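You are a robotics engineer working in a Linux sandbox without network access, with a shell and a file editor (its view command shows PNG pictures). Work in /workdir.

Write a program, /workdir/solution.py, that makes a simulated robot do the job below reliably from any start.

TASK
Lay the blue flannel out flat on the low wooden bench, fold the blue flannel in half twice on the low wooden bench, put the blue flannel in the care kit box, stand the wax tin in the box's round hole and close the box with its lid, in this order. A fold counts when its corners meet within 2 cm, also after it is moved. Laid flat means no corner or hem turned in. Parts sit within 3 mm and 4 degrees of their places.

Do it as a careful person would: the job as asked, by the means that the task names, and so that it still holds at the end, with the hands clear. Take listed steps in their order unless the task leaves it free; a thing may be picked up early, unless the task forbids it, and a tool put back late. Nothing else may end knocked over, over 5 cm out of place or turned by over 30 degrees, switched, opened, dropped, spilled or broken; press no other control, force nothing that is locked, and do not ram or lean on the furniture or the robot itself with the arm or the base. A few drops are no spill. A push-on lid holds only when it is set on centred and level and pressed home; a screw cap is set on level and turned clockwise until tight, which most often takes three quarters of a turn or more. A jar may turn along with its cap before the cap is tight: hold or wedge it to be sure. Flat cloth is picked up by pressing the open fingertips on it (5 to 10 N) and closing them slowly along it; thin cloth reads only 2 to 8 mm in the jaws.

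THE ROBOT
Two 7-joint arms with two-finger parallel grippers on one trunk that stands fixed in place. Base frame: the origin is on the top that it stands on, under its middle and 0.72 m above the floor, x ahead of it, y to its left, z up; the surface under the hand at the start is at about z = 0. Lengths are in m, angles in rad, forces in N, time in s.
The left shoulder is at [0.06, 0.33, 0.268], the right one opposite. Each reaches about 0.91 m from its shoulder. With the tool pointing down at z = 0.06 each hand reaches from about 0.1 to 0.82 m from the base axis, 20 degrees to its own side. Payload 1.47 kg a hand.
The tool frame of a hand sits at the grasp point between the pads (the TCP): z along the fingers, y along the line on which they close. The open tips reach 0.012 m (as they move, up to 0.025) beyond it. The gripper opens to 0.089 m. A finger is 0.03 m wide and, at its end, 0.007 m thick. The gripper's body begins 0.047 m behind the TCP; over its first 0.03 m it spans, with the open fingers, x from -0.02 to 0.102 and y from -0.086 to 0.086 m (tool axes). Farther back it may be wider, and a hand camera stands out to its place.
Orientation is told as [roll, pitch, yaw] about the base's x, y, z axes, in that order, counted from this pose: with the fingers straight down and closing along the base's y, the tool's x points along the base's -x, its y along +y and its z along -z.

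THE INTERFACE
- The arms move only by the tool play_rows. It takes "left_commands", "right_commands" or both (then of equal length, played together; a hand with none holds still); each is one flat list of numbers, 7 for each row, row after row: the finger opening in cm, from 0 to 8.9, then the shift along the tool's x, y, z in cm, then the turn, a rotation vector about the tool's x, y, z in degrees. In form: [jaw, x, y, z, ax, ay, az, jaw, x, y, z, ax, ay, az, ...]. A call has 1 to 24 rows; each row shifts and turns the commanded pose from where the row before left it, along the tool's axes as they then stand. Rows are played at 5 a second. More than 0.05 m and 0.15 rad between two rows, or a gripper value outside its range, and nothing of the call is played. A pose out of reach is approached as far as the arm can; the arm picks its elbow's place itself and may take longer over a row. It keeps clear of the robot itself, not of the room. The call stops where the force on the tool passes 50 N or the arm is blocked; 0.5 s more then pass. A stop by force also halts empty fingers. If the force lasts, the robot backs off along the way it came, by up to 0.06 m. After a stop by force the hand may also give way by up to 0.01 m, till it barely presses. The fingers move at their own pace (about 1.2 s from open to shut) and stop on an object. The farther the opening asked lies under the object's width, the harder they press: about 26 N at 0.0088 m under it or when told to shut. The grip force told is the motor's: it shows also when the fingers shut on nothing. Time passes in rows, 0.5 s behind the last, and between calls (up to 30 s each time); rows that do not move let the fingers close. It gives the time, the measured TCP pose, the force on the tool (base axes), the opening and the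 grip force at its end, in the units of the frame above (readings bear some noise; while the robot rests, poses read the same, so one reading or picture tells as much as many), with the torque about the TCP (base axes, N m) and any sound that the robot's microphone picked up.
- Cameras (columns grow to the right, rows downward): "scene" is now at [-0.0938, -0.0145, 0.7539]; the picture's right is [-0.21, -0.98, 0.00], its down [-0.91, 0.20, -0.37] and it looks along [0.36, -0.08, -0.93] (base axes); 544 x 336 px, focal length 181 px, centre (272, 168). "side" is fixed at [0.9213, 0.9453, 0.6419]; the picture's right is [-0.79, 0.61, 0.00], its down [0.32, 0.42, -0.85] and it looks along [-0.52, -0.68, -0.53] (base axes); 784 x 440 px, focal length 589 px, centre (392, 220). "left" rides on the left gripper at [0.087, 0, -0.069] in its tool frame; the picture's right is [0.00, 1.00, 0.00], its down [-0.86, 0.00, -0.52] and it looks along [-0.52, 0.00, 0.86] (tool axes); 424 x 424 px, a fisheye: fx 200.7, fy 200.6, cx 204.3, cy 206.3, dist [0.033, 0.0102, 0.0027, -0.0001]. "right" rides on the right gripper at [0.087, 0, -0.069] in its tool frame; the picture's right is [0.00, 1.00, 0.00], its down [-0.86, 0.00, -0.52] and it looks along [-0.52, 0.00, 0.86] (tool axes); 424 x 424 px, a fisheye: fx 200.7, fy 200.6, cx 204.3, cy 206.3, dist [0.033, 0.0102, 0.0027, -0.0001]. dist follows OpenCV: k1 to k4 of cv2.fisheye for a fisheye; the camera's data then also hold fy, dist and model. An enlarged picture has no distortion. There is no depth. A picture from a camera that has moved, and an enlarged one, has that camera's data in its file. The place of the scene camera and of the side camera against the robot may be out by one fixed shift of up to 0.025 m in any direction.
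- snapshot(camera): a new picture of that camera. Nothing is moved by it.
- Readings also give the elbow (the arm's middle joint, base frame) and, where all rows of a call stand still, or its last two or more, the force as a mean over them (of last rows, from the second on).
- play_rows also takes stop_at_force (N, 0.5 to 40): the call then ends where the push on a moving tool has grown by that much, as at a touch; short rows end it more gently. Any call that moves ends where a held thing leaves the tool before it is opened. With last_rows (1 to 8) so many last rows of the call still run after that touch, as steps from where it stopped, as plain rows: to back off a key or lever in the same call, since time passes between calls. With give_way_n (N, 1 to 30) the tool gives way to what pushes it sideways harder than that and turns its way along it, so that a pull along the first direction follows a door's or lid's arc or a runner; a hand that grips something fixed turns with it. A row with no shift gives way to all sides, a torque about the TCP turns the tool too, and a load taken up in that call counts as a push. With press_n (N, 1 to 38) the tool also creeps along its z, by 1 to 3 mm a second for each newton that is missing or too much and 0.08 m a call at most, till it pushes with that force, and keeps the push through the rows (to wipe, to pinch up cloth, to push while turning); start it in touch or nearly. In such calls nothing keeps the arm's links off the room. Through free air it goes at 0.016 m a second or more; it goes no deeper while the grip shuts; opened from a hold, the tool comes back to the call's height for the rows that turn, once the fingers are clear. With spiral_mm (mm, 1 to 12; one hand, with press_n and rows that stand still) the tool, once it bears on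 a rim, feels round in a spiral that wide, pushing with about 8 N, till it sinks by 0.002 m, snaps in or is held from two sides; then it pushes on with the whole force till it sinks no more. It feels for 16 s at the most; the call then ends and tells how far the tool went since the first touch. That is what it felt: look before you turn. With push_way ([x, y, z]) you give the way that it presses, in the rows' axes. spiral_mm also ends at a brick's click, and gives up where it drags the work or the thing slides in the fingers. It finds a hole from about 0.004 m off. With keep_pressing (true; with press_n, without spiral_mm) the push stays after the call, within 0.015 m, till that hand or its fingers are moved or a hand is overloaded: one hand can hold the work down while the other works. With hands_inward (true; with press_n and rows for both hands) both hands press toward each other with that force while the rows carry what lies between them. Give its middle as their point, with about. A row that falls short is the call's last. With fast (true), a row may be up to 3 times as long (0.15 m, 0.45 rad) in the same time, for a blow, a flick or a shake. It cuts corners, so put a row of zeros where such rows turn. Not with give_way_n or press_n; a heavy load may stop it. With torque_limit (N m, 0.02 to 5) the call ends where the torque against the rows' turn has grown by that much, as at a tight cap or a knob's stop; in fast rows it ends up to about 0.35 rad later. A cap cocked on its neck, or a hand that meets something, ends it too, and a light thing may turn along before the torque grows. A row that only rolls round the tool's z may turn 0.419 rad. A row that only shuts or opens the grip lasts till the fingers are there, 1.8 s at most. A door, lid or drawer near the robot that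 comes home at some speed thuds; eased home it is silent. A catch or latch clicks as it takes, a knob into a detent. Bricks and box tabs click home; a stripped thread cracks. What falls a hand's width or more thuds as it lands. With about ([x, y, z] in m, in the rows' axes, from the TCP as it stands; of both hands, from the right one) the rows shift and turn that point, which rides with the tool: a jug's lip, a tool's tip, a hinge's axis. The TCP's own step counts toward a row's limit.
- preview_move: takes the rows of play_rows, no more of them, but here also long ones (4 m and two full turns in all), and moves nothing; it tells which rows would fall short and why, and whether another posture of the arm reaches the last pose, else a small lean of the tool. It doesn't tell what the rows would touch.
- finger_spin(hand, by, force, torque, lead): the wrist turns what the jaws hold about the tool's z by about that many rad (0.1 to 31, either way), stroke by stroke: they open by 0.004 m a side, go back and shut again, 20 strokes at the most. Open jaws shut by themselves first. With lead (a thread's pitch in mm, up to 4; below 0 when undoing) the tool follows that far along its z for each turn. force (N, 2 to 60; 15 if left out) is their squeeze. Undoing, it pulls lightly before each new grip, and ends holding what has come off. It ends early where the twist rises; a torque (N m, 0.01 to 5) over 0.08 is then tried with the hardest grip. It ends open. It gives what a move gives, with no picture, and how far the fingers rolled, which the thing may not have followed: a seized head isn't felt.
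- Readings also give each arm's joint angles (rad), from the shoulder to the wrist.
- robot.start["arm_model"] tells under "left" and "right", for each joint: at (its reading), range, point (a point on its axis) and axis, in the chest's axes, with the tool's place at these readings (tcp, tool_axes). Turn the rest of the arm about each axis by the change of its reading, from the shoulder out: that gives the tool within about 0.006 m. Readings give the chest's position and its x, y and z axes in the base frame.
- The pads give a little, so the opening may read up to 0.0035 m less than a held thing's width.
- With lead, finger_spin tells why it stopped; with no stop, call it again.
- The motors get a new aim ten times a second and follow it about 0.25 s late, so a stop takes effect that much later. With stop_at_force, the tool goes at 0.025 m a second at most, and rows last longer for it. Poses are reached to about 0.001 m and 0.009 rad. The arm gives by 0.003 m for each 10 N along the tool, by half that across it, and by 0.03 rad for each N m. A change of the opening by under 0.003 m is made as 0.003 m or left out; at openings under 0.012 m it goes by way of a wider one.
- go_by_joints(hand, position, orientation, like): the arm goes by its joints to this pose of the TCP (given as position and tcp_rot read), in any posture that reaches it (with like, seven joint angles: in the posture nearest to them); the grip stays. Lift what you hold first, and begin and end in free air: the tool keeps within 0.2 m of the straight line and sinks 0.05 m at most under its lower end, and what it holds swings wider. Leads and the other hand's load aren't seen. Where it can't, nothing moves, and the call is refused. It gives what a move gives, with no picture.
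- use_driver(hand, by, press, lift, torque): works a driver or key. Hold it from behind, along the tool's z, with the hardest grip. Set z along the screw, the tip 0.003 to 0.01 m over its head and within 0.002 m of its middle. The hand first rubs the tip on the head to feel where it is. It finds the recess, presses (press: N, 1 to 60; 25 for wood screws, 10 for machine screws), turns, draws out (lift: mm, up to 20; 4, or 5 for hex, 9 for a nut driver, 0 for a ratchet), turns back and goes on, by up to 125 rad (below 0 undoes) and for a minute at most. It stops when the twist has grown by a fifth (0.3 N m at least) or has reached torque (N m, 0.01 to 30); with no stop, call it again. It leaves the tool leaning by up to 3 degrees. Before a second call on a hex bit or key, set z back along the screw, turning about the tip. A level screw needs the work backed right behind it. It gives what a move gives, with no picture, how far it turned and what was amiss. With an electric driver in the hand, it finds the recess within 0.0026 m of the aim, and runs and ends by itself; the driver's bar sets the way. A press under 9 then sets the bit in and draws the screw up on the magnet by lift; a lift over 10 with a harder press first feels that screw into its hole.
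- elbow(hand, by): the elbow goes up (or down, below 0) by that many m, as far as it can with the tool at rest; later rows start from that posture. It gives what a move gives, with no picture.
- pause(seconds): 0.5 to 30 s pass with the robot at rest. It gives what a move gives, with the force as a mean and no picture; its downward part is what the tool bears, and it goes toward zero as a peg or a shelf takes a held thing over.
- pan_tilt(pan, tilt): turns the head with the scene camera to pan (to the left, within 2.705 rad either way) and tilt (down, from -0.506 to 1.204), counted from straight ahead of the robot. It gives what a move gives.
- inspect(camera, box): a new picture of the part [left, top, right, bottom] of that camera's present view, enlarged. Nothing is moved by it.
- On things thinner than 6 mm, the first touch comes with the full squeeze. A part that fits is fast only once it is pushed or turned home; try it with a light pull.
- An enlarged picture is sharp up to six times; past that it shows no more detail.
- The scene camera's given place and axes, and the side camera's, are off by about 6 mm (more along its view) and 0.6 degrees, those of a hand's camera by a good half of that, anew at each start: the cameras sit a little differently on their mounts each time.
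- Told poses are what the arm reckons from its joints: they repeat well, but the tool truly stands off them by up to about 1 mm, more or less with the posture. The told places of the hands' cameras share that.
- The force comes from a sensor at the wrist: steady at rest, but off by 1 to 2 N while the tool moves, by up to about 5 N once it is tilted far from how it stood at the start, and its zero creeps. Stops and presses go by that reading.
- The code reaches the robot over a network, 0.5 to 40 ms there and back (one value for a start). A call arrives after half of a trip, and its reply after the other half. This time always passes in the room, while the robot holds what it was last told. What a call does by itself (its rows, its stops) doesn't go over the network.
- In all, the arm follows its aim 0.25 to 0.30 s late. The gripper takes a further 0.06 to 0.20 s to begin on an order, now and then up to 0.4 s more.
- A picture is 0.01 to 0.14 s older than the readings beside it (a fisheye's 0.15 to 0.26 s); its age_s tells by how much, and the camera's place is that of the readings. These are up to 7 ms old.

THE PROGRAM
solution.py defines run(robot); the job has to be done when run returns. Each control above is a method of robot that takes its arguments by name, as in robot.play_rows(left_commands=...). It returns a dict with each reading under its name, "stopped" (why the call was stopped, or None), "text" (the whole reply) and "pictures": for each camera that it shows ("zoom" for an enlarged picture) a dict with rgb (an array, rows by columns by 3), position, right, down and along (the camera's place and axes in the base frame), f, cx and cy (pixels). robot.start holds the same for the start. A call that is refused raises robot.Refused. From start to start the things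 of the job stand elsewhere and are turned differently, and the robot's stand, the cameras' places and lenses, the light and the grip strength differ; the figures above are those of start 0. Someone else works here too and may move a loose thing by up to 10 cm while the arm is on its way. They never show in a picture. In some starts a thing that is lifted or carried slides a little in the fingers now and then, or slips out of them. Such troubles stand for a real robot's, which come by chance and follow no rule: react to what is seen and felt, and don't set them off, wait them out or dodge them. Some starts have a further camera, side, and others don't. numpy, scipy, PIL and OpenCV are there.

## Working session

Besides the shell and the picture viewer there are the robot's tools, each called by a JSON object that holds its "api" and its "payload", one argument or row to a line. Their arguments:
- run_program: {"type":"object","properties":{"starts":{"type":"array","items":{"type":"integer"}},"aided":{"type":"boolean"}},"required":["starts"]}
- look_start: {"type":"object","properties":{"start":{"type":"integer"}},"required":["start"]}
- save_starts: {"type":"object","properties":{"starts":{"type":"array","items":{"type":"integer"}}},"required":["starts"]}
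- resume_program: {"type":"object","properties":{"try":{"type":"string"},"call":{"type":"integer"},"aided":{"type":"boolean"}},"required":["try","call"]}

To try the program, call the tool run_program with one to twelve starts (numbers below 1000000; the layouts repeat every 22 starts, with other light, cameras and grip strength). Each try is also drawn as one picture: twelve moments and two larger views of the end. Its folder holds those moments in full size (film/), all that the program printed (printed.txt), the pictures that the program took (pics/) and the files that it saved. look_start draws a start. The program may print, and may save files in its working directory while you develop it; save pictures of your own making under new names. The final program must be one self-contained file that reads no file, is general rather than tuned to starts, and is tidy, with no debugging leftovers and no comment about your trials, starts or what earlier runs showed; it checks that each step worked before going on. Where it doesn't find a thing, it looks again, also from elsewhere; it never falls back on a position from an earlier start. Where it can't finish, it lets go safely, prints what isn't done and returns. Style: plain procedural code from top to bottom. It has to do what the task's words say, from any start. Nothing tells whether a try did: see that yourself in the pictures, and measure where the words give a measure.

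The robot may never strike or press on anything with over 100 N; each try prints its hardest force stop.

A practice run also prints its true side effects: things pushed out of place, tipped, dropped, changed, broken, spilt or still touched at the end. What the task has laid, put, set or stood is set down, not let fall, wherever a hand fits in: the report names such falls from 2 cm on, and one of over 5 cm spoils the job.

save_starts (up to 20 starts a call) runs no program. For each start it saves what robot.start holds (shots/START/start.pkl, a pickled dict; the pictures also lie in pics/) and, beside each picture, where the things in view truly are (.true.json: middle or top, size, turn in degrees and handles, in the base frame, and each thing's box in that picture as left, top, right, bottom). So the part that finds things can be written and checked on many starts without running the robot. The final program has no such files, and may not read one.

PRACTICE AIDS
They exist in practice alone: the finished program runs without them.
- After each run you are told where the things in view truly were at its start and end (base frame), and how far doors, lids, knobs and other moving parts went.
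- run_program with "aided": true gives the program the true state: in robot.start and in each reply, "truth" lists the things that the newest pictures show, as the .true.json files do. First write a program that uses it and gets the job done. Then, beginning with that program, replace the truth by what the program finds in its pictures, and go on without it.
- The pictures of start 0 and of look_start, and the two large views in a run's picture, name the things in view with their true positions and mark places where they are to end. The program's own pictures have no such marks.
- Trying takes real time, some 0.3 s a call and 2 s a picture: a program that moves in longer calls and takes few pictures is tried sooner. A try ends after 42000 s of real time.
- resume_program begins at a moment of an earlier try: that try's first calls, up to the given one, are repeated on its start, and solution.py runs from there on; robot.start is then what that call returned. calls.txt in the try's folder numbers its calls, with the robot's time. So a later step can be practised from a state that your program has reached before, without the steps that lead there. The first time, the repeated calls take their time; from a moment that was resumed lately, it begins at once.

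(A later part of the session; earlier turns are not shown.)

```bash
cd /workdir; cat src/clothact.py
```

```text
# ---------------------------------------------------------------- gripping the flannel

def come_down(grips):
    """From above onto the flannel, ready to stop at anything hard."""
    must(move({hand: changed(grip, z=0.05) for hand, grip in grips.items()}, jaw_step=0.02))
    if move(grips, step=0.01, stop_at_force=12):
        must(move(grips, step=0.005, stop_at_force=12))


def wait_for_grip(hands):
    for _ in range(2):
        if min(ROBOT[hand + "_grasp_force"] for hand in hands) < 15:
            call("pause", seconds=0.6)
    note_bite(hands)


def squeeze(tracks, press):
    """Presses the open fingertips on the cloth and shuts them along it."""
    if play({hand: track[:1] * 2 + track for hand, track in tracks.items()}, press_n=press):
        play({hand: [changed(measured(hand), jaw=min(p[6], width(hand))) for p in track] for hand, track in tracks.items()}, press_n=press)
    wait_for_grip(tracks)


def with_opening(p, jaw):
    """The pose with another opening and the fingertips as high as before: wide open, the fingers reach less far."""
    return np.r_[p[:3] + tool_axes(p)[:, 2] * np.interp(jaw, (0.04, 0.06, 0.075, OPEN), (0, 0.004, 0.008, 0.013)), p[3:6], jaw]


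def levelled(grips):
    """Presses the open fingertips on the cloth; returns the grips rolled so that both fingers of each hand bear alike."""
    come_down({hand: with_opening(grip, grip[6]) for hand, grip in grips.items()})
    free = {hand: np.array(ROBOT[hand + "_torque"]) for hand in grips}
    for _ in range(2):
        play({hand: [with_opening(grip, grip[6])] * 4 for hand, grip in grips.items()}, press_n=7)
        twist = {hand: (ROBOT[hand + "_torque"] - free[hand])[:2] @ heading(grip[3]) for hand, grip in grips.items()}
        log("twist", twist)
        grips = {hand: tipped(grip, -left_of(heading(grip[3])), 0.04 * twist[hand]) for hand, grip in grips.items()}
    return grips


def shutting(grip):
    return [with_opening(grip, jaw) for jaw in (*np.linspace(grip[6], 0.013, 4), 0)]


def gather(grips, press=7):
    """Pushes the flannel up into a ridge between the fingertips."""
    squeeze({hand: shutting(grip) for hand, grip in levelled(grips).items()}, press)


def skim(grips, most):
    """Gathers the top of the flannel alone, with no more push than it takes. A hand that gets too little tries again a
    little farther in, one that gets too much tries clear of the ridge that it has made."""
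    for thickest in (most, most, most, 0.012):
        STAT.append("skim")
        gather(grips, 4.5)
        ways = {hand: left_of(heading(grip[3])) for hand, grip in grips.items()}
        grips = {hand: changed(grip, xy=grip[:2] + ways[hand] * np.copysign(0.023 if width(hand) > most else 0.005, ways[hand] @ (AT["flannel"] - grip[:2])))
                 for hand, grip in grips.items() if not 0.00195 < width(hand) < thickest}
        if not grips:
            return
        let_go(grips, 0.035)
    raise Trouble("the fingers caught nothing")


def scoop(hand, grip, inward):
    """One finger pushes the edge of the layers up against the other, which holds them down and gives way a little, so that
    the top layer doesn't bunch."""
    jaws = np.r_[np.arange(grip[6], 0.0125, -0.005), 0, 0]
    shares = np.minimum((grip[6] - jaws) / (grip[6] - 0.007), 1)
    come_down({hand: grip})
    squeeze({hand: [changed(grip, xy=grip[:2] + inward * share * (grip[6] + 0.007) / 2, jaw=jaw) for jaw, share in zip(jaws, shares)]}, 8)


def let_go(hands, opening=0.04, press=3):
    """Opens the fingers while they press, which flattens what they held, and draws the hands up."""
    jaws = [0, 0, 0, *np.linspace(0.0133, opening, round(opening / 0.013))]
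    play({hand: [with_opening(measured(hand), jaw) for jaw in jaws] for hand in hands}, press_n=press)
    up = {hand: [changed(measured(hand), z=0.035, jaw=opening), leaned(hand, changed(measured(hand), z=0.1, jaw=opening, toward=(0, 0)))] for hand in hands}
    if move(up, step=[0.015, 0.04]):
        must(move(up, step=[0.015, 0.04]))


def free_hands():
    """Sets down whatever the hands hold, opens them and raises them, away from the other arm's shoulder."""
    for hand in sorted(HANDS, key=lambda hand: np.linalg.norm(measured(hand)[:2] - SHOULDER[other(hand)])):
        if holds(hand) and not holds(other(hand)):
            move({hand: changed(measured(hand), z=0.007)}, step=0.02, stop_at_force=5)
        if JAW[hand] == 0:
            move({hand: changed(measured(hand), jaw=width(hand) + 0.025)}, rest=2)
        p = measured(hand)
        out = p[:2] - SHOULDER[other(hand)]
        if p[2] < 0.09 or np.linalg.norm(out) < 0.22:
            clear = changed(p, xy=p[:2] + unit(out) * max(0.26 - np.linalg.norm(out), 0), z=max(p[2], 0.12), toward=(0, 0))
            move({hand: leaned(hand, clear)}, step=0.02, stop_at_force=20)


# ---------------------------------------------------------------- laying the flannel flat
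# A corner has its point, its two hems, and a side: which of them leads to the corner that the other hand takes.

def carried(p, pivot, to, turn):
    """A pose after the flannel has been turned about the pivot and brought with it to another place."""
    return np.r_[to + spun(p[:2] - pivot, turn), p[2], p[3] + turn, spun(p[4:6], turn), p[6]]


def carried_corner(corner, to):
    """A gripped corner as it lies when the hand has gone on to another pose."""
    grip, turn = corner["grip"], to[3] - corner["grip"][3]
    return dict(corner, grip=to, point=to[:2] + spun(corner["point"] - grip[:2], turn), hems=spun(corner["hems"], turn))


def with_grip(corner, misses):
    """The corner with a grip across a hem, short of the tip, the outer finger just off the cloth and the inner one clear of
    folds. After a miss it is the other hem, after more the bite is wider."""
    side, wider = corner["side"], 0.01 * min(misses // 2, 2)
    side ^= int(corner["runs"][1 - side] < min(40, corner["runs"][side])) ^ misses % 2
    hem = corner["hems"][side]
    return dict(corner, grip=pose(corner["point"] + 0.021 * hem + (0.015 + wider / 2) * left_of(hem) * (1 - 2 * side), 0.007, angle_of(hem), 0.04 + wider))


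def dragged(hand, corner, anchor):
    """The hand's pose when it has dragged a gripped corner away from the anchor."""
    end = drag_end(hand, anchor, corner["grip"][:2])
    return pose(end, 0.02, corner["grip"][3] + wrap(angle_of(anchor - end) - angle_of(corner["hems"].sum(0))), 0)


def spread_plan(corners, first, held):
    """The paths of both hands till the flannel lies at the work place, or None. The first hand brings its corner to held
    before the other takes its own."""
    trailing = 1 - 2 * corners["right"]["side"]
    centre, along = work_place(trailing)
    back = trailing * left_of(along)
    line = centre - back * (SIDE / 2 - 0.012)
    taken = {**corners, first: carried_corner(corners[first], held)}
    across = unit(taken["left"]["grip"][:2] - taken["right"]["grip"][:2])
    half, paths = (SIDE - sum((corner["grip"][:2] - corner["point"]) @ corner["hems"][corner["side"]] for corner in taken.values())) / 2, {}
    for hand, sign in zip(HANDS, (1, -1)):
        grip, hem = taken[hand]["grip"], taken[hand]["hems"][taken[hand]["side"]]
        yaw = grip[3] + wrap(angle_of(-sign * across) - angle_of(hem)) + wrap(angle_of(along) - angle_of(across))
        taking = [corners[hand]["grip"], held, held] if hand == first else [changed(grip, z=ABSENT), changed(grip, z=0.1), grip]
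        paths[hand] = taking + [changed(grip, xy=grip[:2] - 0.008 * sign * across, z=0.12, jaw=0),
                                pose(line + 0.36 * back + (half - 0.024) * sign * along, 0.275, yaw, 0), pose(line + half * sign * along, 0.01, yaw, 0)]
    paths = best_turns(paths)
    return paths and {"paths": paths, "centre": centre, "along": along, "back": back, "line": line,
                      "halves": half + np.array([-0.029, -0.02, -0.013, -0.008, -0.004, -0.001, 0.002, 0.0045, 0.007])}


def tease(corners):
    """Presses shut fingertips on the very tips of corners and draws them out of the heap, clear of its pleats."""
    paths = {}
    for hand, corner in corners.items():
        out, straighter = -unit(corner["hems"].sum(0)), int(np.argmax(corner["runs"]))
        way = spun(-corner["hems"][straighter], 0.8 - 1.6 * straighter)
        choices = [free_stretch(hand, corner["point"] - 0.005 * out, spun(way, turn), 0.07 - 0.02 * abs(turn), -5, 0.015) for turn in (0, 0.4, -0.4, 0.8, -0.8, 1.2, -1.2)]
        paths[hand] = max(choices, key=lambda path: np.linalg.norm(path[2] - path[1]) if path else -1)
        STAT.append("tease %s%s(%d,%d):%.0f" % (hand[0], corner_name(corner["point"]), *corner["runs"], 1000 * np.linalg.norm(paths[hand][2] - paths[hand][1]) if paths[hand] else -1))
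    if len(paths) > 1 and all(paths.values()):
        before, after = (np.linalg.norm((paths["left"][k] - paths["right"][k])[:2]) for k in (1, 2))
        share = np.clip((0.272 - before) / max(after - before, 0.001), 0.4, 1)
        STAT.append("share%.2f" % share)
        paths = {hand: [*path[:2], path[1] + share * (path[2] - path[1])] for hand, path in paths.items()}
    if not stroke(paths, 5) and len(paths) > 1:
        STAT.append("singly")
        for hand, path in paths.items():
            stroke({hand: path}, 5)


def take_corner(hand, corner, misses):
    """Tells whether the fingers got a sound bite. They don't shut on more than one layer: that would tangle the flannel."""
    grip = leaned(hand, corner["grip"])
    travel({hand: leaned(hand, changed(grip, z=0.1))})
    come_down({hand: grip})
    play({hand: [grip] * 4}, press_n=7)
    STAT.append("(%d,%d)z%.1f" % (*corner["runs"], 1000 * measured(hand)[2]))
    if measured(hand)[2] > 0.0015 + 0.0005 * misses:
        must(move({hand: leaned(hand, changed(grip, z=0.1, toward=(0, 0)))}))
        tease({hand: corner})
        return False
    squeeze({hand: list(np.linspace(changed(grip, z=measured(hand)[2]), changed(grip, z=measured(hand)[2], jaw=0), 5))}, 7)
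    if 0.0017 < width(hand) < 0.012:
        return True
    let_go([hand], grip[6])
    return False


def first_corner(view, misses):
    """Chooses two neighbouring corners. Returns the hand that takes the surer one, the corners, the plan, and whether the
    second has to be looked for again once the first has been pulled."""
    found, outline = corners_around("left", view["outline"])
    lid_gaps = point_gaps(outline, footprint("lid"))
    under_lid = lid_gaps.min() < 0.012
    for doubt, a, b in neighbours(found, outline)[:8]:
        for corners in sorted(({"left": a, "right": b}, {"left": b, "right": a}), key=lambda c: -pair_room(c["left"]["point"], c["right"]["point"])):
            corners = {hand: with_grip(corner, misses) for hand, corner in corners.items()}
            room = {hand: min(finger_room(corner["grip"]) - 0.002, reach_room(hand, corner["grip"][:2], 0.02) + 0.01) for hand, corner in corners.items()}
            first = min(HANDS, key=lambda hand: corners[hand]["doubt"] + 100 * (room[hand] < 0) + 3.5 * (hand == "right")
                        + 8 * (under_lid and np.linalg.norm(corners[hand]["point"] - outline[lid_gaps.argmin()]) < 0.12))
            if room[first] < 0 or corners[first]["doubt"] > 4.5:
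                continue
            grip, away = corners[first]["grip"], corners[first]["grip"][:2] - corners[other(first)]["grip"][:2]
            if not under_lid and room[other(first)] > 0 and doubt < 6.5 and pair_room(corners["left"]["point"], corners["right"]["point"]) > -0.06:
                for pull in np.maximum(np.array([0.14, 0.18, 0.21, 0.24]) - np.linalg.norm(away), 0):
                    held = changed(grip, xy=grip[:2] + unit(away) * pull, z=0.012, jaw=0)
                    plan = finger_room(held) > 0 and spread_plan(corners, first, held)
                    if plan:
                        note_pair(corners, first, held)
                        return first, corners, plan, pull > 0.045
            tail = lid_gaps.argmin() if under_lid else np.linalg.norm(outline - grip[:2], axis=1).argmax()
            held = dragged(first, corners[first], outline[tail])
            moved = carried_corner(corners[first], held)
            hem = unit(moved["hems"].sum(0) + moved["hems"][moved["side"]])
            corners[other(first)] = with_grip({"point": moved["point"] + 0.28 * hem, "hems": np.array([-hem, -hem]), "runs": (0, 0), "side": 1 - moved["side"]}, 0)
            plan = spread_plan(corners, first, held)
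            log("pair", doubt, first, corners, held, bool(plan))
            if plan:
                note_pair(corners, first, held)
                return first, corners, plan, True
    raise Trouble("no corner can be taken")


def second_corner(first, corner, near, misses):
    """Looks with the free hand for the neighbour of the corner that the first hand holds."""
    hand, choices = other(first), []
    for found, side in product(corners_around(hand, rectangle(near, 0, (0.21, 0.21)))[0], (0, 1)):
        chord = corner["point"] - found["point"]
        misfit = max(np.linalg.norm(chord) - 0.305, 0) * 200 + max(0.23 - np.linalg.norm(chord), 0) * 20 + 2.5 * (1 - found["hems"][side] @ unit(chord))
        choices.append((found["doubt"] + misfit + 10 * min(np.linalg.norm(found["point"] - near), 0.1) + (side == corner["side"]), dict(found, side=side)))
    for (doubt, found), more in product(sorted(choices, key=lambda choice: choice[0]), (0, 1)):
        if doubt < 8 and np.linalg.norm(corner["point"] - found["point"]) > 0.12:
            corners = {first: dict(corner, side=1 - found["side"]), hand: with_grip(found, misses + more)}
            plan = finger_room(corners[hand]["grip"]) > 0.002 and reach_room(hand, corners[hand]["grip"][:2], 0.02) > -0.01 and spread_plan(corners, first, corner["grip"])
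            log("second", doubt, corners[hand], bool(plan))
            if plan:
                note_pair(corners, first, corner["grip"])
                return corners, plan
    raise Trouble("no second corner can be taken")


def trail(hand, end):
    """Lays what hangs from one hand out in a line, from above the anchor to the end."""
    must(move({hand: [leaned(hand, changed(end, xy=hanging_anchor(hand), z=0.3)), end]}, step=0.035))
    AT["flannel"] = (hanging_anchor(hand) + end[:2]) / 2


def hanging_anchor(hand):
    return work_place(-1)[0] + np.array([0.04, -0.17] if hand == "left" else [0.0, 0.19])


def pull_taut(plan):
    """Moves the raised hands apart till the hem between them pulls; returns half their distance."""
    tops, along = {hand: path[4] for hand, path in plan["paths"].items()}, plan["along"]
    middle, pulls = (tops["left"][:2] + tops["right"][:2]) / 2, []
    for half in plan["halves"]:
        must(move({hand: leaned(hand, changed(tops[hand], xy=middle + sign * along * half)) for hand, sign in zip(HANDS, (1, -1))}))
        pulls.append((np.array(ROBOT["right_wrist_force"]) - ROBOT["left_wrist_force"])[:2] @ along / 2)
        if pulls[-1] > min(pulls[0], 0.3) + 0.6:
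< truncated lines 257-447 >
...         if stroke({hand: free_stretch(hand, end - inset * way, way, pull) for hand, end, way in zip(HANDS, ends, ways)}, 5):
                STAT.append("diag %s%s in%.0f pull%.1f" % (corner_name(ends[0]), corner_name(ends[1]), 1000 * inset, 1000 * pull))
                return
    raise Trouble("the flannel can't be pulled square")


# ---------------------------------------------------------------- folding the flannel

def tipped(p, way, angle):
    """The pose with the wrist tipped along way about the fingertips."""
    return pose_of(p[:3], Rot.from_rotvec(np.r_[left_of(way) * angle, 0]).as_matrix() @ tool_axes(p), p[3], p[6])


def leave_crease(hands, way, ahead, rise, opening):
    """Opens the fingers backward and draws the hands away forward, so that the crease lies down."""
    paths = {}
    for hand in hands:
        p = changed(measured(hand), jaw=0.016)
        closing = tool_axes(p)[:, 1]
        p[:3] -= 0.004 * closing * np.sign(closing[:2] @ way)
        away = changed(p, xy=p[:2] + ahead * way, z=p[2] + rise, jaw=opening)
        paths[hand] = [p, away, leaned(hand, changed(away, z=0.1, toward=(0, 0)))]
    must(move({hand: path[0] for hand, path in paths.items()}, rest=2))
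    must(move({hand: path[1:] for hand, path in paths.items()}, step=[0.008, 0.03]))


def fold_plan(grips, low, tip, outlook):
    """The hands' paths for a fold: they take the flannel on the line of the fold, lift it till both halves hang, and lay
    them down together, tipped forward. The half that faces along the way comes to lie underneath."""
    hang = (SIDE - grips["left"][6]) / 2
    landing = ((hang + 0.08, hang + 0.029, 0), (hang - 0.01, hang - 0.015, 0.3 * tip), (0.02 + 0.5 * low, low + 0.011, tip), (0.5 * low - 0.005, low, tip))
    middle, way, turn = landing_place(grips, landing, outlook)
    pivot, crease, paths = (grips["left"][:2] + grips["right"][:2]) / 2, middle + crease_ahead(grips) * way, {}
    share = next((share for share in (1, 0.8, 0.6, 0.4, 0.2) if all(
        within_reach(hand, tipped(carried(grip, pivot, crease + 0.035 * way, turn), way, share * tip)) for hand, grip in grips.items())), 0)
    STAT.append("way%.0f turn%.0f tip%.2f" % (np.degrees(angle_of(way)), np.degrees(turn), share * tip))
    for hand, grip in grips.items():
        down = [tipped(changed(carried(grip, pivot, crease - behind * way, turn), z=z, jaw=0), way, share * angle) for behind, z, angle in landing]
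        top = changed(grip, z=down[0][2], jaw=0)
        paths[hand] = np.array([grip, top, carried(top, pivot, (pivot + crease - landing[0][0] * way) / 2, turn / 2)] + down)
    paths = best_turns(paths)
    if paths is None:
        raise Trouble("the hands have no room to fold")
    log("fold paths", paths, way_gap(paths["left"], paths["right"]))
    return {"paths": paths, "pivot": pivot, "middle": middle, "way": way, "turn": turn}


def fold(plan, take, creases):
    """creases: the ways that the creases face which the flannel has already."""
    paths = plan["paths"]
    travel({hand: changed(path[0], z=0.1) for hand, path in paths.items()})
    take({hand: path[0] for hand, path in paths.items()})
    for hand, path in paths.items():
        inward = unit(plan["pivot"] - path[0, :2])
        path[:, :2] += spun(inward * ((measured(hand) - path[0])[:2] @ inward - 0.0005), path[:, 3] - path[0, 3])
    AT["flannel"], AT["creases"] = plan["middle"], [spun(known, plan["turn"]) for known in creases] + [plan["way"]]
    must(move({hand: path[1:4] for hand, path in paths.items()}, step=0.025, rest=2))
    note_bite(paths)
    must(move({hand: path[4:] for hand, path in paths.items()}, step=0.02))
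    low = paths["left"][-1, 2]
    leave_crease(HANDS, plan["way"], 0.031 + 0.5 * low, 0.017 - low, 0.036)


def take_single(grips):
    gather(grips)
    note_gather(grips)
    if not all(0.0015 < width(hand) < 0.006 and measured(hand)[2] < 0.0032 for hand in HANDS):
        let_go(HANDS, grips["left"][6], 7)
        raise Trouble("the fingers got a poor bite")


def fold_first(view):
    """What a side lacks in length is curled up at the hem that the hands held, if they held only one, so its true middle lies
    toward that hem."""
    corners, held = corners_of(view), AT["hem"]
    sides = (np.roll(corners, -1, 0) - corners) / side_lengths(corners)[:, None]
    curled = np.clip(SIDE + 0.0015 - side_lengths(corners), 0, 0.008) * (sides @ held) * (AT["times laid"] == 1)
    mids = (corners + np.roll(corners, -1, 0) + curled[:, None] * sides) / 2 - 0.001 * held
    k = max(range(4), key=lambda k: pair_room(mids[k], mids[k - 2]))
    along, grips = unit(mids[k] - mids[k - 2]), {}
    for hand, mid, sign in zip(HANDS, (mids[k], mids[k - 2]), (1, -1)):
        choices = [pose(mid - sign * inset * along, 0.007, angle_of(along), 0.045) for inset in (0.012, 0.02, 0.028, 0.036)]
        grips[hand] = max(choices, key=lambda grip: min(finger_room(grip), 0.006))
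    plan = fold_plan(grips, 0.0095, 0.35, lambda middle, way, turn: before_second(middle, way) - 0.015 * (spun(way, -turn) @ held > 0.5))
    if spun(plan["way"], -plan["turn"]) @ held > 0.5: STAT.append("UNDER")
    fold(plan, take_single, [])


def edge_toward(view, out):
    """The middle of the side of the flannel that faces about this way, on its very edge, and the side's normal."""
    corners = corners_of(view)
    sides = np.roll(corners, -1, 0) - corners
    k = cross(out, sides / side_lengths(corners)[:, None]).argmax()
    mid, out = corners[k] + sides[k] / 2, -left_of(unit(sides[k]))
    d = view["outline"] - mid
    near = (np.abs(cross(out, d)) < 0.02) & (np.abs(d @ out) < 0.04)
    return mid + out * np.median(d[near] @ out), out


def scoop_ends(grips, out):
    """One finger of each hand holds both layers down while the other, on the bare bench, pushes their edges up against it."""
    come_down(grips)
    free, step = {hand: np.array(ROBOT[hand + "_torque"]) for hand in grips}, dict.fromkeys(grips, V["step"])
    for _ in range(4):
        play({hand: [changed(grip, z=min(measured(hand)[2], 0.004), toward=step[hand] / (grip[6] + 0.007) * out)] * 4 for hand, grip in grips.items()}, press_n=8)
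        twist = {hand: (ROBOT[hand + "_torque"] - free[hand])[:2] @ left_of(out) for hand in grips}
        STAT.append("\n      " + " ".join("%s step%.1f z%.1f out%.2f side%.2f" % (hand[0], 1000 * step[hand], 1000 * measured(hand)[2], -twist[hand], (ROBOT[hand + "_torque"] - free[hand])[:2] @ out) for hand in grips))
        step = {hand: step[hand] + 0.004 * (twist[hand] + 0.03) for hand in grips}
        if max(abs(value + 0.03) for value in twist.values()) < 0.05:
            break
    note_flap("pressed", grips, 0)
    squeeze({hand: [changed(grip, xy=grip[:2] - out * (grip[6] - max(jaw, 0.005)) / 2, z=measured(hand)[2], jaw=jaw, toward=min(step[hand] / (jaw + 0.007), 0.12) * out)
                    for jaw in (*np.arange(grip[6], 0.0125, -0.004), 0, 0)] for hand, grip in grips.items()}, 8)
    note_flap("taken", grips, 0.1)


def fold_second(view):
    """Takes the end of the doubled flannel at its two corners and lays it on the other end."""
    corners, out = corners_of(view), toward_box(AT["creases"][0])
    near, far = (sorted(corners[k], key=lambda corner: -corner @ left_of(out)) for k in np.argsort(corners @ out).reshape(2, 2))
    out, bite, paths = unit(sum(far) - sum(near)), V["bite"], {}
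    hem_hand = HANDS[int(left_of(out) @ AT["creases"][0] > 0)]
    for hand, sign, start, end in zip(HANDS, (1, -1), far, near):
        side = sign * left_of(out)
        edge, goal = start - 0.007 * side, end - 0.007 * side + 0.007 * out
        held = edge - (bite - 0.002) * out
        paths[hand] = [pose(edge + (0.006 - bite) / 2 * out, 0.008, angle_of(-side), bite + 0.006, 0.06 * out)] + [
            pose(held + share * (goal - held), z, angle_of(-side), 0, 0.03 * side)
            for share, z in ((0, 0.025), (0.3, 0.095), (0.6, 0.1), (0.87, 0.055), (0.99, 0.025), (1, 0.012))]
    log("over", paths, way_gap(paths["left"], paths["right"]))
    paths = best_turns(paths)
    if paths is None:
        raise Trouble("the hands have no room to fold")
    V.update(origin=near[hem_hand == "right"], out=out)
    STAT.append("hem %s axis%.0f bite%.0f" % (hem_hand[0], np.degrees(angle_of(out)), 1000 * bite))
    travel({hand: changed(path[0], z=0.1) for hand, path in paths.items()})
    hands = HANDS
    for _ in range(3):
        scoop_ends({hand: paths[hand][0] for hand in hands}, out)
        move({hand: path[1] for hand, path in paths.items()}, step=0.01, rest=4)
        note_flap("lifted", {hand: paths[hand][0] for hand in hands}, 0.1)
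        hands = [hand for hand in HANDS if width(hand) < (0.003 if hand == hem_hand else 0.0012)]
        if not hands:
            break
        must(move({hand: changed(path[1], z=0.006) for hand, path in paths.items()}, step=0.01))
        must(move({hand: changed(paths[hand][0], z=0.007) for hand in hands}, jaw_step=0.008, rest=2))
    else:
        raise Trouble("the fingers got a poor bite")
    AT["flannel"], AT["creases"] = (sum(near) / 2 + view["centre"]) / 2, [AT["creases"][0], out]
    must(move({hand: path[2:4] for hand, path in paths.items()}, step=0.02))
    note_flap("over", {"left": np.r_[view["centre"], 0.04]}, 0.17)
    must(move({hand: path[4:] for hand, path in paths.items()}, step=0.015))
    note_flap("down", {hem_hand: np.r_[AT["flannel"], 0.01]}, 0.12)
    must(move({hand: changed(path[-1], xy=path[-1][:2] - 0.004 * out, jaw=0.024) for hand, path in paths.items()}, rest=3))
    must(move({hand: [changed(measured(hand), z=0.04), changed(measured(hand), z=0.1)] for hand in HANDS}, step=[0.01, 0.03]))


def crease_point(view, aside):
    """A place on the last crease, so far beside its middle toward the hems; the way that the crease faces; and how far to the
    left of its middle that place is."""
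    crease, out = edge_toward(view, AT["creases"][1])
    left = -np.sign(left_of(out) @ AT["creases"][0]) * aside
    return crease + left * left_of(out), out, left


def draw_stack(point, out, stops, way):
    """Takes the folded flannel by its last crease and draws it through stops (place and height) till the crease faces this way."""
    grip, turn = pose(point - 0.011 * out, 0.01, angle_of(out) + np.pi / 2, 0.042, 0.07 * out), wrap(angle_of(way) - angle_of(out))
    held = changed(grip, xy=point - 0.027 * out, z=0.04, jaw=0, toward=(0, 0))
    path = best_turn("left", [grip, held] + [leaned("left", pose(xy, z, grip[3] + turn, 0)) for xy, z in stops])
    travel({"left": changed(path[0], z=0.1)})
    scoop("left", path[0], -out)
    note_side("scooped")
    must(move({"left": path[1]}, step=0.015, rest=2))
    note_side("lifted")
    if not holds("left"):
        raise Trouble("the fingers caught nothing")
    if width("left") > V["jam"]:
        raise Undone("the layers have bunched between the fingers")
    AT["flannel"], AT["creases"] = stops[-1][0] - 0.055 * way, [spun(known, turn) for known in AT["creases"]]
    must(move({"left": path[2:]}, step=0.02))
    leave_crease(["left"], way, 0.02, 0.025, 0.026)


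def into_box(view):
    """Draws the folded flannel low over the box's near wall onto the felt."""
    locate("box")
    (point, out, left), (felt, forward) = crease_point(view, V["box"]), way_into_box()
    stops = ((-0.17, 0.035), (-0.135, 0.07), (-0.07, 0.07), (0.01, 0.05), (0.055, 0.016))
    draw_stack(point, out, [(felt + left * left_of(forward) + ahead * forward, z) for ahead, z in stops], forward)


def felt_outline():
    return rectangle(way_into_box()[0], AT["box"][2], (0.2, 0.2))


def lies_in_box(view):
    return inside(felt_outline(), view["outline"]) > -0.003


def recover():
    """After a mishap: frees the hands and looks where the things now are."""
    free_hands()
    find_things(sweep(0))


def lay_flat():
    """Looks at the flannel and does the next thing that it needs, till it lies flat and square. Returns that view of it."""
    spreads = teased = misses = failures = pulls = 0
    stroked, grain, AT["hem"] = [], np.zeros(2), None
    while ROBOT["clock"] < PATIENCE:
        try:
            view = see_flannel(0.39)
            cloth_stat(folds_shown(view), view)
            if view["area"] > 0.7 * SIDE**2:
                AT["creases"] = []
            grain = grain * bool(stroked) + skew(view) * diagonal_turn(view) * (pulls == 0)
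            if stroked and folds_shown(view, 0.001 * len(stroked)) == 0:
                excess = skew(view) + 0.003 * np.sign(grain @ diagonal_turn(view))
                if abs(excess) < 0.003 + 0.001 * pulls or pulls == 3:
                    return view
                pulls += 1
                square_up(view, excess)
            elif AT["hem"] is not None and view["area"] > (0.8, 0.95, 0.968, 0.968, np.inf)[len(stroked)] * SIDE**2 and squarely(view) and failures < 2:
                smooth(view, stroked)
            elif AT["creases"] or failures > 1 or misses + teased > 4 or spreads > 3 or point_gaps(view["outline"], footprint("box")).min() < -0.02:
                spreads = teased = misses = failures = pulls = 0
                stroked = []
                if not peel(view):
                    STAT.append("drag out")
                    drag_out(view)
            else:
                stroked, pulls = [], 0
                outcome, failures = spread(view, misses, teased), 0
                spreads, misses, teased = (spreads + 1, 0, 0) if outcome == "spread" else (spreads, misses + (outcome == "missed"), teased + 1)
        except MISHAPS as trouble:
            note_trouble(trouble)
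            failures += 1
            recover()
    raise GivenUp("the flannel would not lie as it should")


def advance(step, view, before, after):
    """Does a step and returns the view of its result. It is repeated only while the flannel still lies as it did."""
    for _ in range(2):
        try:
            step(view)
        except MISHAPS as trouble:
            note_trouble(trouble)
            recover()
        view = see_flannel(0.33 if after == 1 else 0.26)
        stage = folds_shown(view)
        if stage == 2 and lies_in_box(view):
            stage = BOXED
        cloth_stat(stage, view)
        if after > 1 and len(AT["creases"]) == 2: stack_stat(view)
        if stage == after:
            return view
        if stage != before:
            break
    raise Undone("the flannel doesn't lie neatly")


def pack_flannel():
    """Lays the flannel flat, folds it twice and puts it in the box. Where a step leaves it untidy, it starts again."""
    while True:
        try:
            view = lay_flat()
            view = advance(fold_first, view, 0, 1)
            view = advance(fold_second, view, 1, 2)
            view = advance(into_box, view, 2, BOXED)
            locate("box")
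            if lies_in_box(view):
                return
        except (Undone, *MISHAPS) as trouble:
            note_trouble(trouble)
            free_hands()
```

```bash
cd /workdir; sed -n 255,450p src/clothact.py
```

```text
        pulls.append((np.array(ROBOT["right_wrist_force"]) - ROBOT["left_wrist_force"])[:2] @ along / 2)
        if pulls[-1] > min(pulls[0], 0.3) + 0.6:
            break
    log("span", 2 * half, np.round(pulls, 2))
    STAT.append("span%.0f" % (2000 * half))
    return half - 0.002 * (pulls[-1] > 2)


def lay_out(plan):
    """Lifts the flannel by the two corners held and lays it down, its lower hem grazing the bench so that it trails."""
    paths, along, back = plan["paths"], plan["along"], plan["back"]
    must(move({hand: leaned(hand, path[3]) for hand, path in paths.items()}, step=0.025))
    if not all(map(holds, HANDS)):
        raise Trouble("a corner slipped out of the fingers")
    half = pull_taut(plan)
    must(move({hand: [leaned(hand, changed(paths[hand][5], xy=plan["line"] + back * behind + sign * along * half, z=z))
                      for behind, z in plan.get("descent", ((0.22, 0.237), (0.03, 0.022), (0, 0.007)))] for hand, sign in zip(HANDS, (1, -1))}, step=0.03))
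    let_go(HANDS)
    AT.update({"flannel": plan["centre"], "hem": -back, "creases": plan.get("creases", []), "times laid": AT["times laid"] + 1})


def spread(view, misses, teased):
    """Takes the flannel by two neighbouring corners and lays it out; tells what came of it. Where one slips, the other is kept."""
    first, corners, plan, look_again = first_corner(view, misses)
    pleated = {hand: corner for hand, corner in corners.items() if "doubt" in corner and min(corner["runs"]) < (52, 32, 0)[min(teased, 2)]}
    if pleated and view["area"] < 0.9 * SIDE**2:
        tease(pleated)
        return "teased"
    path = plan["paths"][first]
    corner, near = dict(corners[first], grip=path[0]), corners[other(first)]["point"]
    if not take_corner(first, corner, misses):
        return "missed"
    misses = 0
    must(move({first: [leaned(first, changed(p, z=0.012 + 0.018 * look_again, jaw=0)) for p in path[:2]] + [leaned(first, path[1])]}, step=0.025))
    for _ in range(4):
        if look_again:
            corners, plan = second_corner(first, carried_corner(corner, measured(first)), near, misses)
        hand, look_again, corner = other(first), True, dict(corner, side=corners[first]["side"])
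        corners = {first: corner, hand: dict(corners[hand], grip=plan["paths"][hand][2])}
        near = corners[hand]["point"]
        if not take_corner(hand, corners[hand], misses):
            misses += 1
            continue
        try:
            lay_out(plan)
            return "spread"
        except Trouble:
            STAT.append("slip")
            if holds("left") == holds("right"):
                raise
        first = "left" if holds("left") else "right"
        corner = corners[first]
        move({other(first): leaned(other(first), changed(measured(other(first)), z=max(measured(other(first))[2], 0.12), jaw=0.04))})
        travel({})
        end = dragged(first, carried_corner(corner, measured(first)), hanging_anchor(first))
        end[3] = within_turn(first, end[:2], end[3])
        trail(first, end)
        near = end[:2] + 0.26 * unit(hanging_anchor(first) - end[:2])
    raise Trouble("the flannel would not spread")


def peel_plan(view, out):
    """Two places on the flannel along the side that faces out, and the hands' paths from there to the work place; or None."""
    spots, reach = view["points"][cv2.distanceTransform(view["mask"], cv2.DIST_L2, 3) > 24][::3, :2], view["outline"] @ out
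    bared = 2 * np.clip(np.ptp(reach) - 0.15, 0, 0.014) * (len(AT["creases"]) == 1)
    spots = spots[spots @ out < reach.max() - 0.024 - bared]
    if not len(spots):
        return None
    ends = np.array([spots[(spots @ (out + 0.7 * sign * left_of(out))).argmax()] for sign in (1, -1)])
    ends = max(ends, ends[::-1], key=lambda ends: pair_room(*ends))
    across, half = unit(ends[0] - ends[1]), np.linalg.norm(ends[0] - ends[1]) / 2
    if not 0.04 < half < 0.135:
        return None
    trailing = -np.sign(left_of(across) @ out)
    centre, along = work_place(trailing)
    back, turn = trailing * left_of(along), wrap(angle_of(along) - angle_of(across))
    line, lean = centre - back * (SIDE / 2 - 0.03), np.clip(10 * (0.075 - half), 0, 0.25)
    for askew in sorted(product((0, 1.1, -1.1), repeat=2), key=np.linalg.norm):
        paths = {}
        for hand, end, sign, by in zip(HANDS, ends, (1, -1), askew):
            yaw = angle_of(-sign * across) + by
            grip = leaned(hand, pose(end, 0.005, yaw, 0.035, -lean * heading(yaw)))
            top, down = (leaned(hand, pose(line + behind * back + half * sign * along, z, yaw + turn, 0, -lean * heading(yaw + turn)))
                         for behind, z in ((0.36, 0.34), (0, 0.01)))
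            paths[hand] = [changed(grip, z=0.1), grip, grip, leaned(hand, changed(grip, z=0.16, jaw=0)), top, down]
        paths = all(finger_room(path[1]) > 0.002 and reach_room(hand, path[1][:2], 0.04) > 0 for hand, path in paths.items()) and best_turns(paths)
        if paths:
            STAT.append("askew%.1f/%.1f" % askew)
            return {"paths": paths, "centre": centre, "along": along, "back": back, "line": line, "halves": np.arange(half - 0.002, 0.137, 0.006),
                    "creases": [spun(way, turn) for way in AT["creases"] if way @ out > -0.7], "descent": ((0.24, 0.27), (0.01, 0.04), (-0.008, 0.025), (0, 0.007))}
    return None


def peel(view):
    """Lifts the flannel by two places of its top layer, so that its folds fall open, and lays it out. It is taken at the
    side opposite its last crease, else at its longest. Tells whether the hands had room to."""
    sides = np.roll(frame_of(view), -1, 0) - frame_of(view)
    outs = np.array([-left_of(unit(side)) for side in sides])
    for k in np.argsort(outs @ (AT["creases"][-1] + AT["creases"][0] / 2) if AT["creases"] else -np.linalg.norm(sides, axis=1)):
        plan = peel_plan(view, outs[k])
        if plan:
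            STAT.append("peel%.0f/%.0f" % (np.degrees(angle_of(outs[k])), 2000 * plan["halves"][0] + 4))
            travel({hand: path[0] for hand, path in plan["paths"].items()})
            skim({hand: path[1] for hand, path in plan["paths"].items()}, 0.0052 if len(AT["creases"]) == 2 else 0.0033)
            lay_out(plan)
            return True
    return False


def drag_out(view):
    """Lifts the flannel with the left hand, wherever there is room to take it, and lays it down in a line."""
    depth = cv2.distanceTransform(view["mask"], cv2.DIST_L2, 3)
    spots = view["points"][depth > min(28, 0.7 * depth.max())][::7, :2]
    gaps = np.array([point_gaps(spots, thing) for thing in things()])
    gaps[0] = np.abs(gaps[0] + WALL / 2)
    room = np.minimum(gaps.min(0) - 0.035, 0.75 - np.linalg.norm(spots - SHOULDER["left"], axis=1))
    free_corner, AT["creases"] = view["centre"] - 0.04 * sum(AT["creases"]), []
    spot = spots[(np.linalg.norm(spots - view["centre"], axis=1) + 5 * (spots - view["centre"]) @ (free_corner - view["centre"]) + 10 * np.minimum(room, 0)).argmax()]
    grip = best_turn("left", leaned("left", pose(spot, 0.01, angle_of(np.subtract(*frame_of(view)[:2])), 0.035)))
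    travel({"left": changed(grip, z=0.1)})
    skim({"left": grip}, 0.0033)
    must(move({"left": leaned("left", changed(grip, z=0.2, jaw=0))}, step=0.03))
    anchor = hanging_anchor("left")
    end = drag_end("left", anchor, anchor)
    yaw = within_turn("left", end, grip[3])
    must(move({"left": leaned("left", pose((anchor + end) / 2, 0.41, yaw, 0))}, rest=4))
    trail("left", pose(end, 0.008, yaw, 0))
    let_go(["left"])


def stroke(paths, press):
    """Glides shut fingertips over the flannel, which lays over what stands up, then presses and draws them on. Tells
    whether they had room to."""
    paths = all(paths.values()) and (best_turns(paths) if len(paths) > 1 else {hand: best_turn(hand, path) for hand, path in paths.items()})
    if not paths:
        return False
    travel({hand: leaned(hand, changed(path[0], z=0.08)) for hand, path in paths.items()})
    come_down({hand: path[0] for hand, path in paths.items()})
    must(move({hand: path[1] for hand, path in paths.items()}, step=0.008))
    rows = max(7, int(np.linalg.norm([path[2] - path[1] for path in paths.values()], axis=1).max() / 0.007))
    play({hand: [path[1]] * 3 + list(np.linspace(path[1], path[2], rows)) for hand, path in paths.items()}, press_n=press)
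    must(move({hand: [changed(measured(hand), z=0.04), leaned(hand, changed(measured(hand), z=0.1, jaw=0.04))] for hand in paths}))
    return True


def free_stretch(hand, start, way, length, lead=0, height=0.007):
    """Where a stroke comes down to a height, lead millimetres along its way, and the ends of as much of it as there is
    room for; or None."""
    stops = [leaned(hand, pose(start + 0.001 * k * way, 0.005, angle_of(way) + np.pi / 2, 0)) for k in range(min(lead, 0), round(1000 * length) + 1)]
    stops = stops[:np.cumprod([finger_room(p) > 0.002 and reach_room(hand, p[:2], 0.06) > 0 for p in stops]).sum()]
    return stops and [changed(stops[:max(lead, 0) + 1][-1], z=height), stops[:max(-lead, 0) + 1][-1], stops[-1]]


def smooth(view, done):
    """Strokes the two corners of a hem outward; done holds the ways that the stroked hems faced. First comes the hem that
    the hands held, which stands up in a ridge and is pushed over inward before it is drawn out, then the shortest hem,
    then the opposite one."""
    corners, kind = corners_of(view), (0, 1, 2, 1)[len(done)]
    lengths, outward = side_lengths(corners), np.array([-left_of(unit(side)) for side in np.roll(corners, -1, 0) - corners])
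    for k in np.argsort(lengths if kind == 1 else outward @ (done[-1] if kind else -AT["hem"])):
        ends, paths = max(corners[[[k, (k + 1) % 4], [(k + 1) % 4, k]]], key=lambda ends: pair_room(*ends)), {}
        for hand, (end, far) in zip(HANDS, (ends, ends[::-1])):
            diagonal, apart = unit(end - corners.mean(0)), unit(end - far)
            if kind:
                paths[hand] = free_stretch(hand, end - 0.012 * diagonal, unit(diagonal + 0.75 * apart), 0.028 + 0.6 * (SIDE - lengths[k]), -30)
            else:
                paths[hand] = free_stretch(hand, end - 0.016 * apart - 0.015 * outward[k], unit(outward[k] + 0.2 * apart),
                                           0.024 + SIDE - min(lengths[k - 1], lengths[k - 3]), 12, 0.017)
        if stroke(paths, 4):
            STAT.append("hem%d %.0f " % (kind, 1000 * lengths[k]) + "/".join("%s%s:%.0f" % (h[0], corner_name(e), 1000 * np.linalg.norm(paths[h][2][:2] - paths[h][1][:2])) for h, e in zip(HANDS, ends)))
            return done.append(outward[k])
    raise Trouble("no hem can be stroked")


def skew(view):
    """By how much the diagonal from the first corner is longer than the other."""
    corners = corners_of(view)
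    return np.linalg.norm(corners[0] - corners[2]) - np.linalg.norm(corners[1] - corners[3])


def diagonal_turn(view):
    """The direction of the diagonal from the first corner as a doubled angle, so that the other diagonal has the opposite one."""
    corners = corners_of(view)
    return heading(2 * angle_of(corners[0] - corners[2]))


def square_up(view, excess):
    """Stretches the diagonal that is too short: cloth gives on the bias, and the corners of a skewed square don't meet in a fold."""
    corners, k, pull = corners_of(view), int(excess > 0), abs(excess) / 3.1 + 0.0035
    for inset in (0.045, 0.065, 0.085):
        for ends in sorted(corners[[[k, k + 2], [k + 2, k]]], key=lambda ends: -pair_room(*ends)):
            ways = [unit(end - corners.mean(0)) for end in ends]
            if stroke({hand: free_stretch(hand, end - inset * way, way, pull) for hand, end, way in zip(HANDS, ends, ways)}, 5):
                STAT.append("diag %s%s in%.0f pull%.1f" % (corner_name(ends[0]), corner_name(ends[1]), 1000 * inset, 1000 * pull))
                return
    raise Trouble("the flannel can't be pulled square")
```

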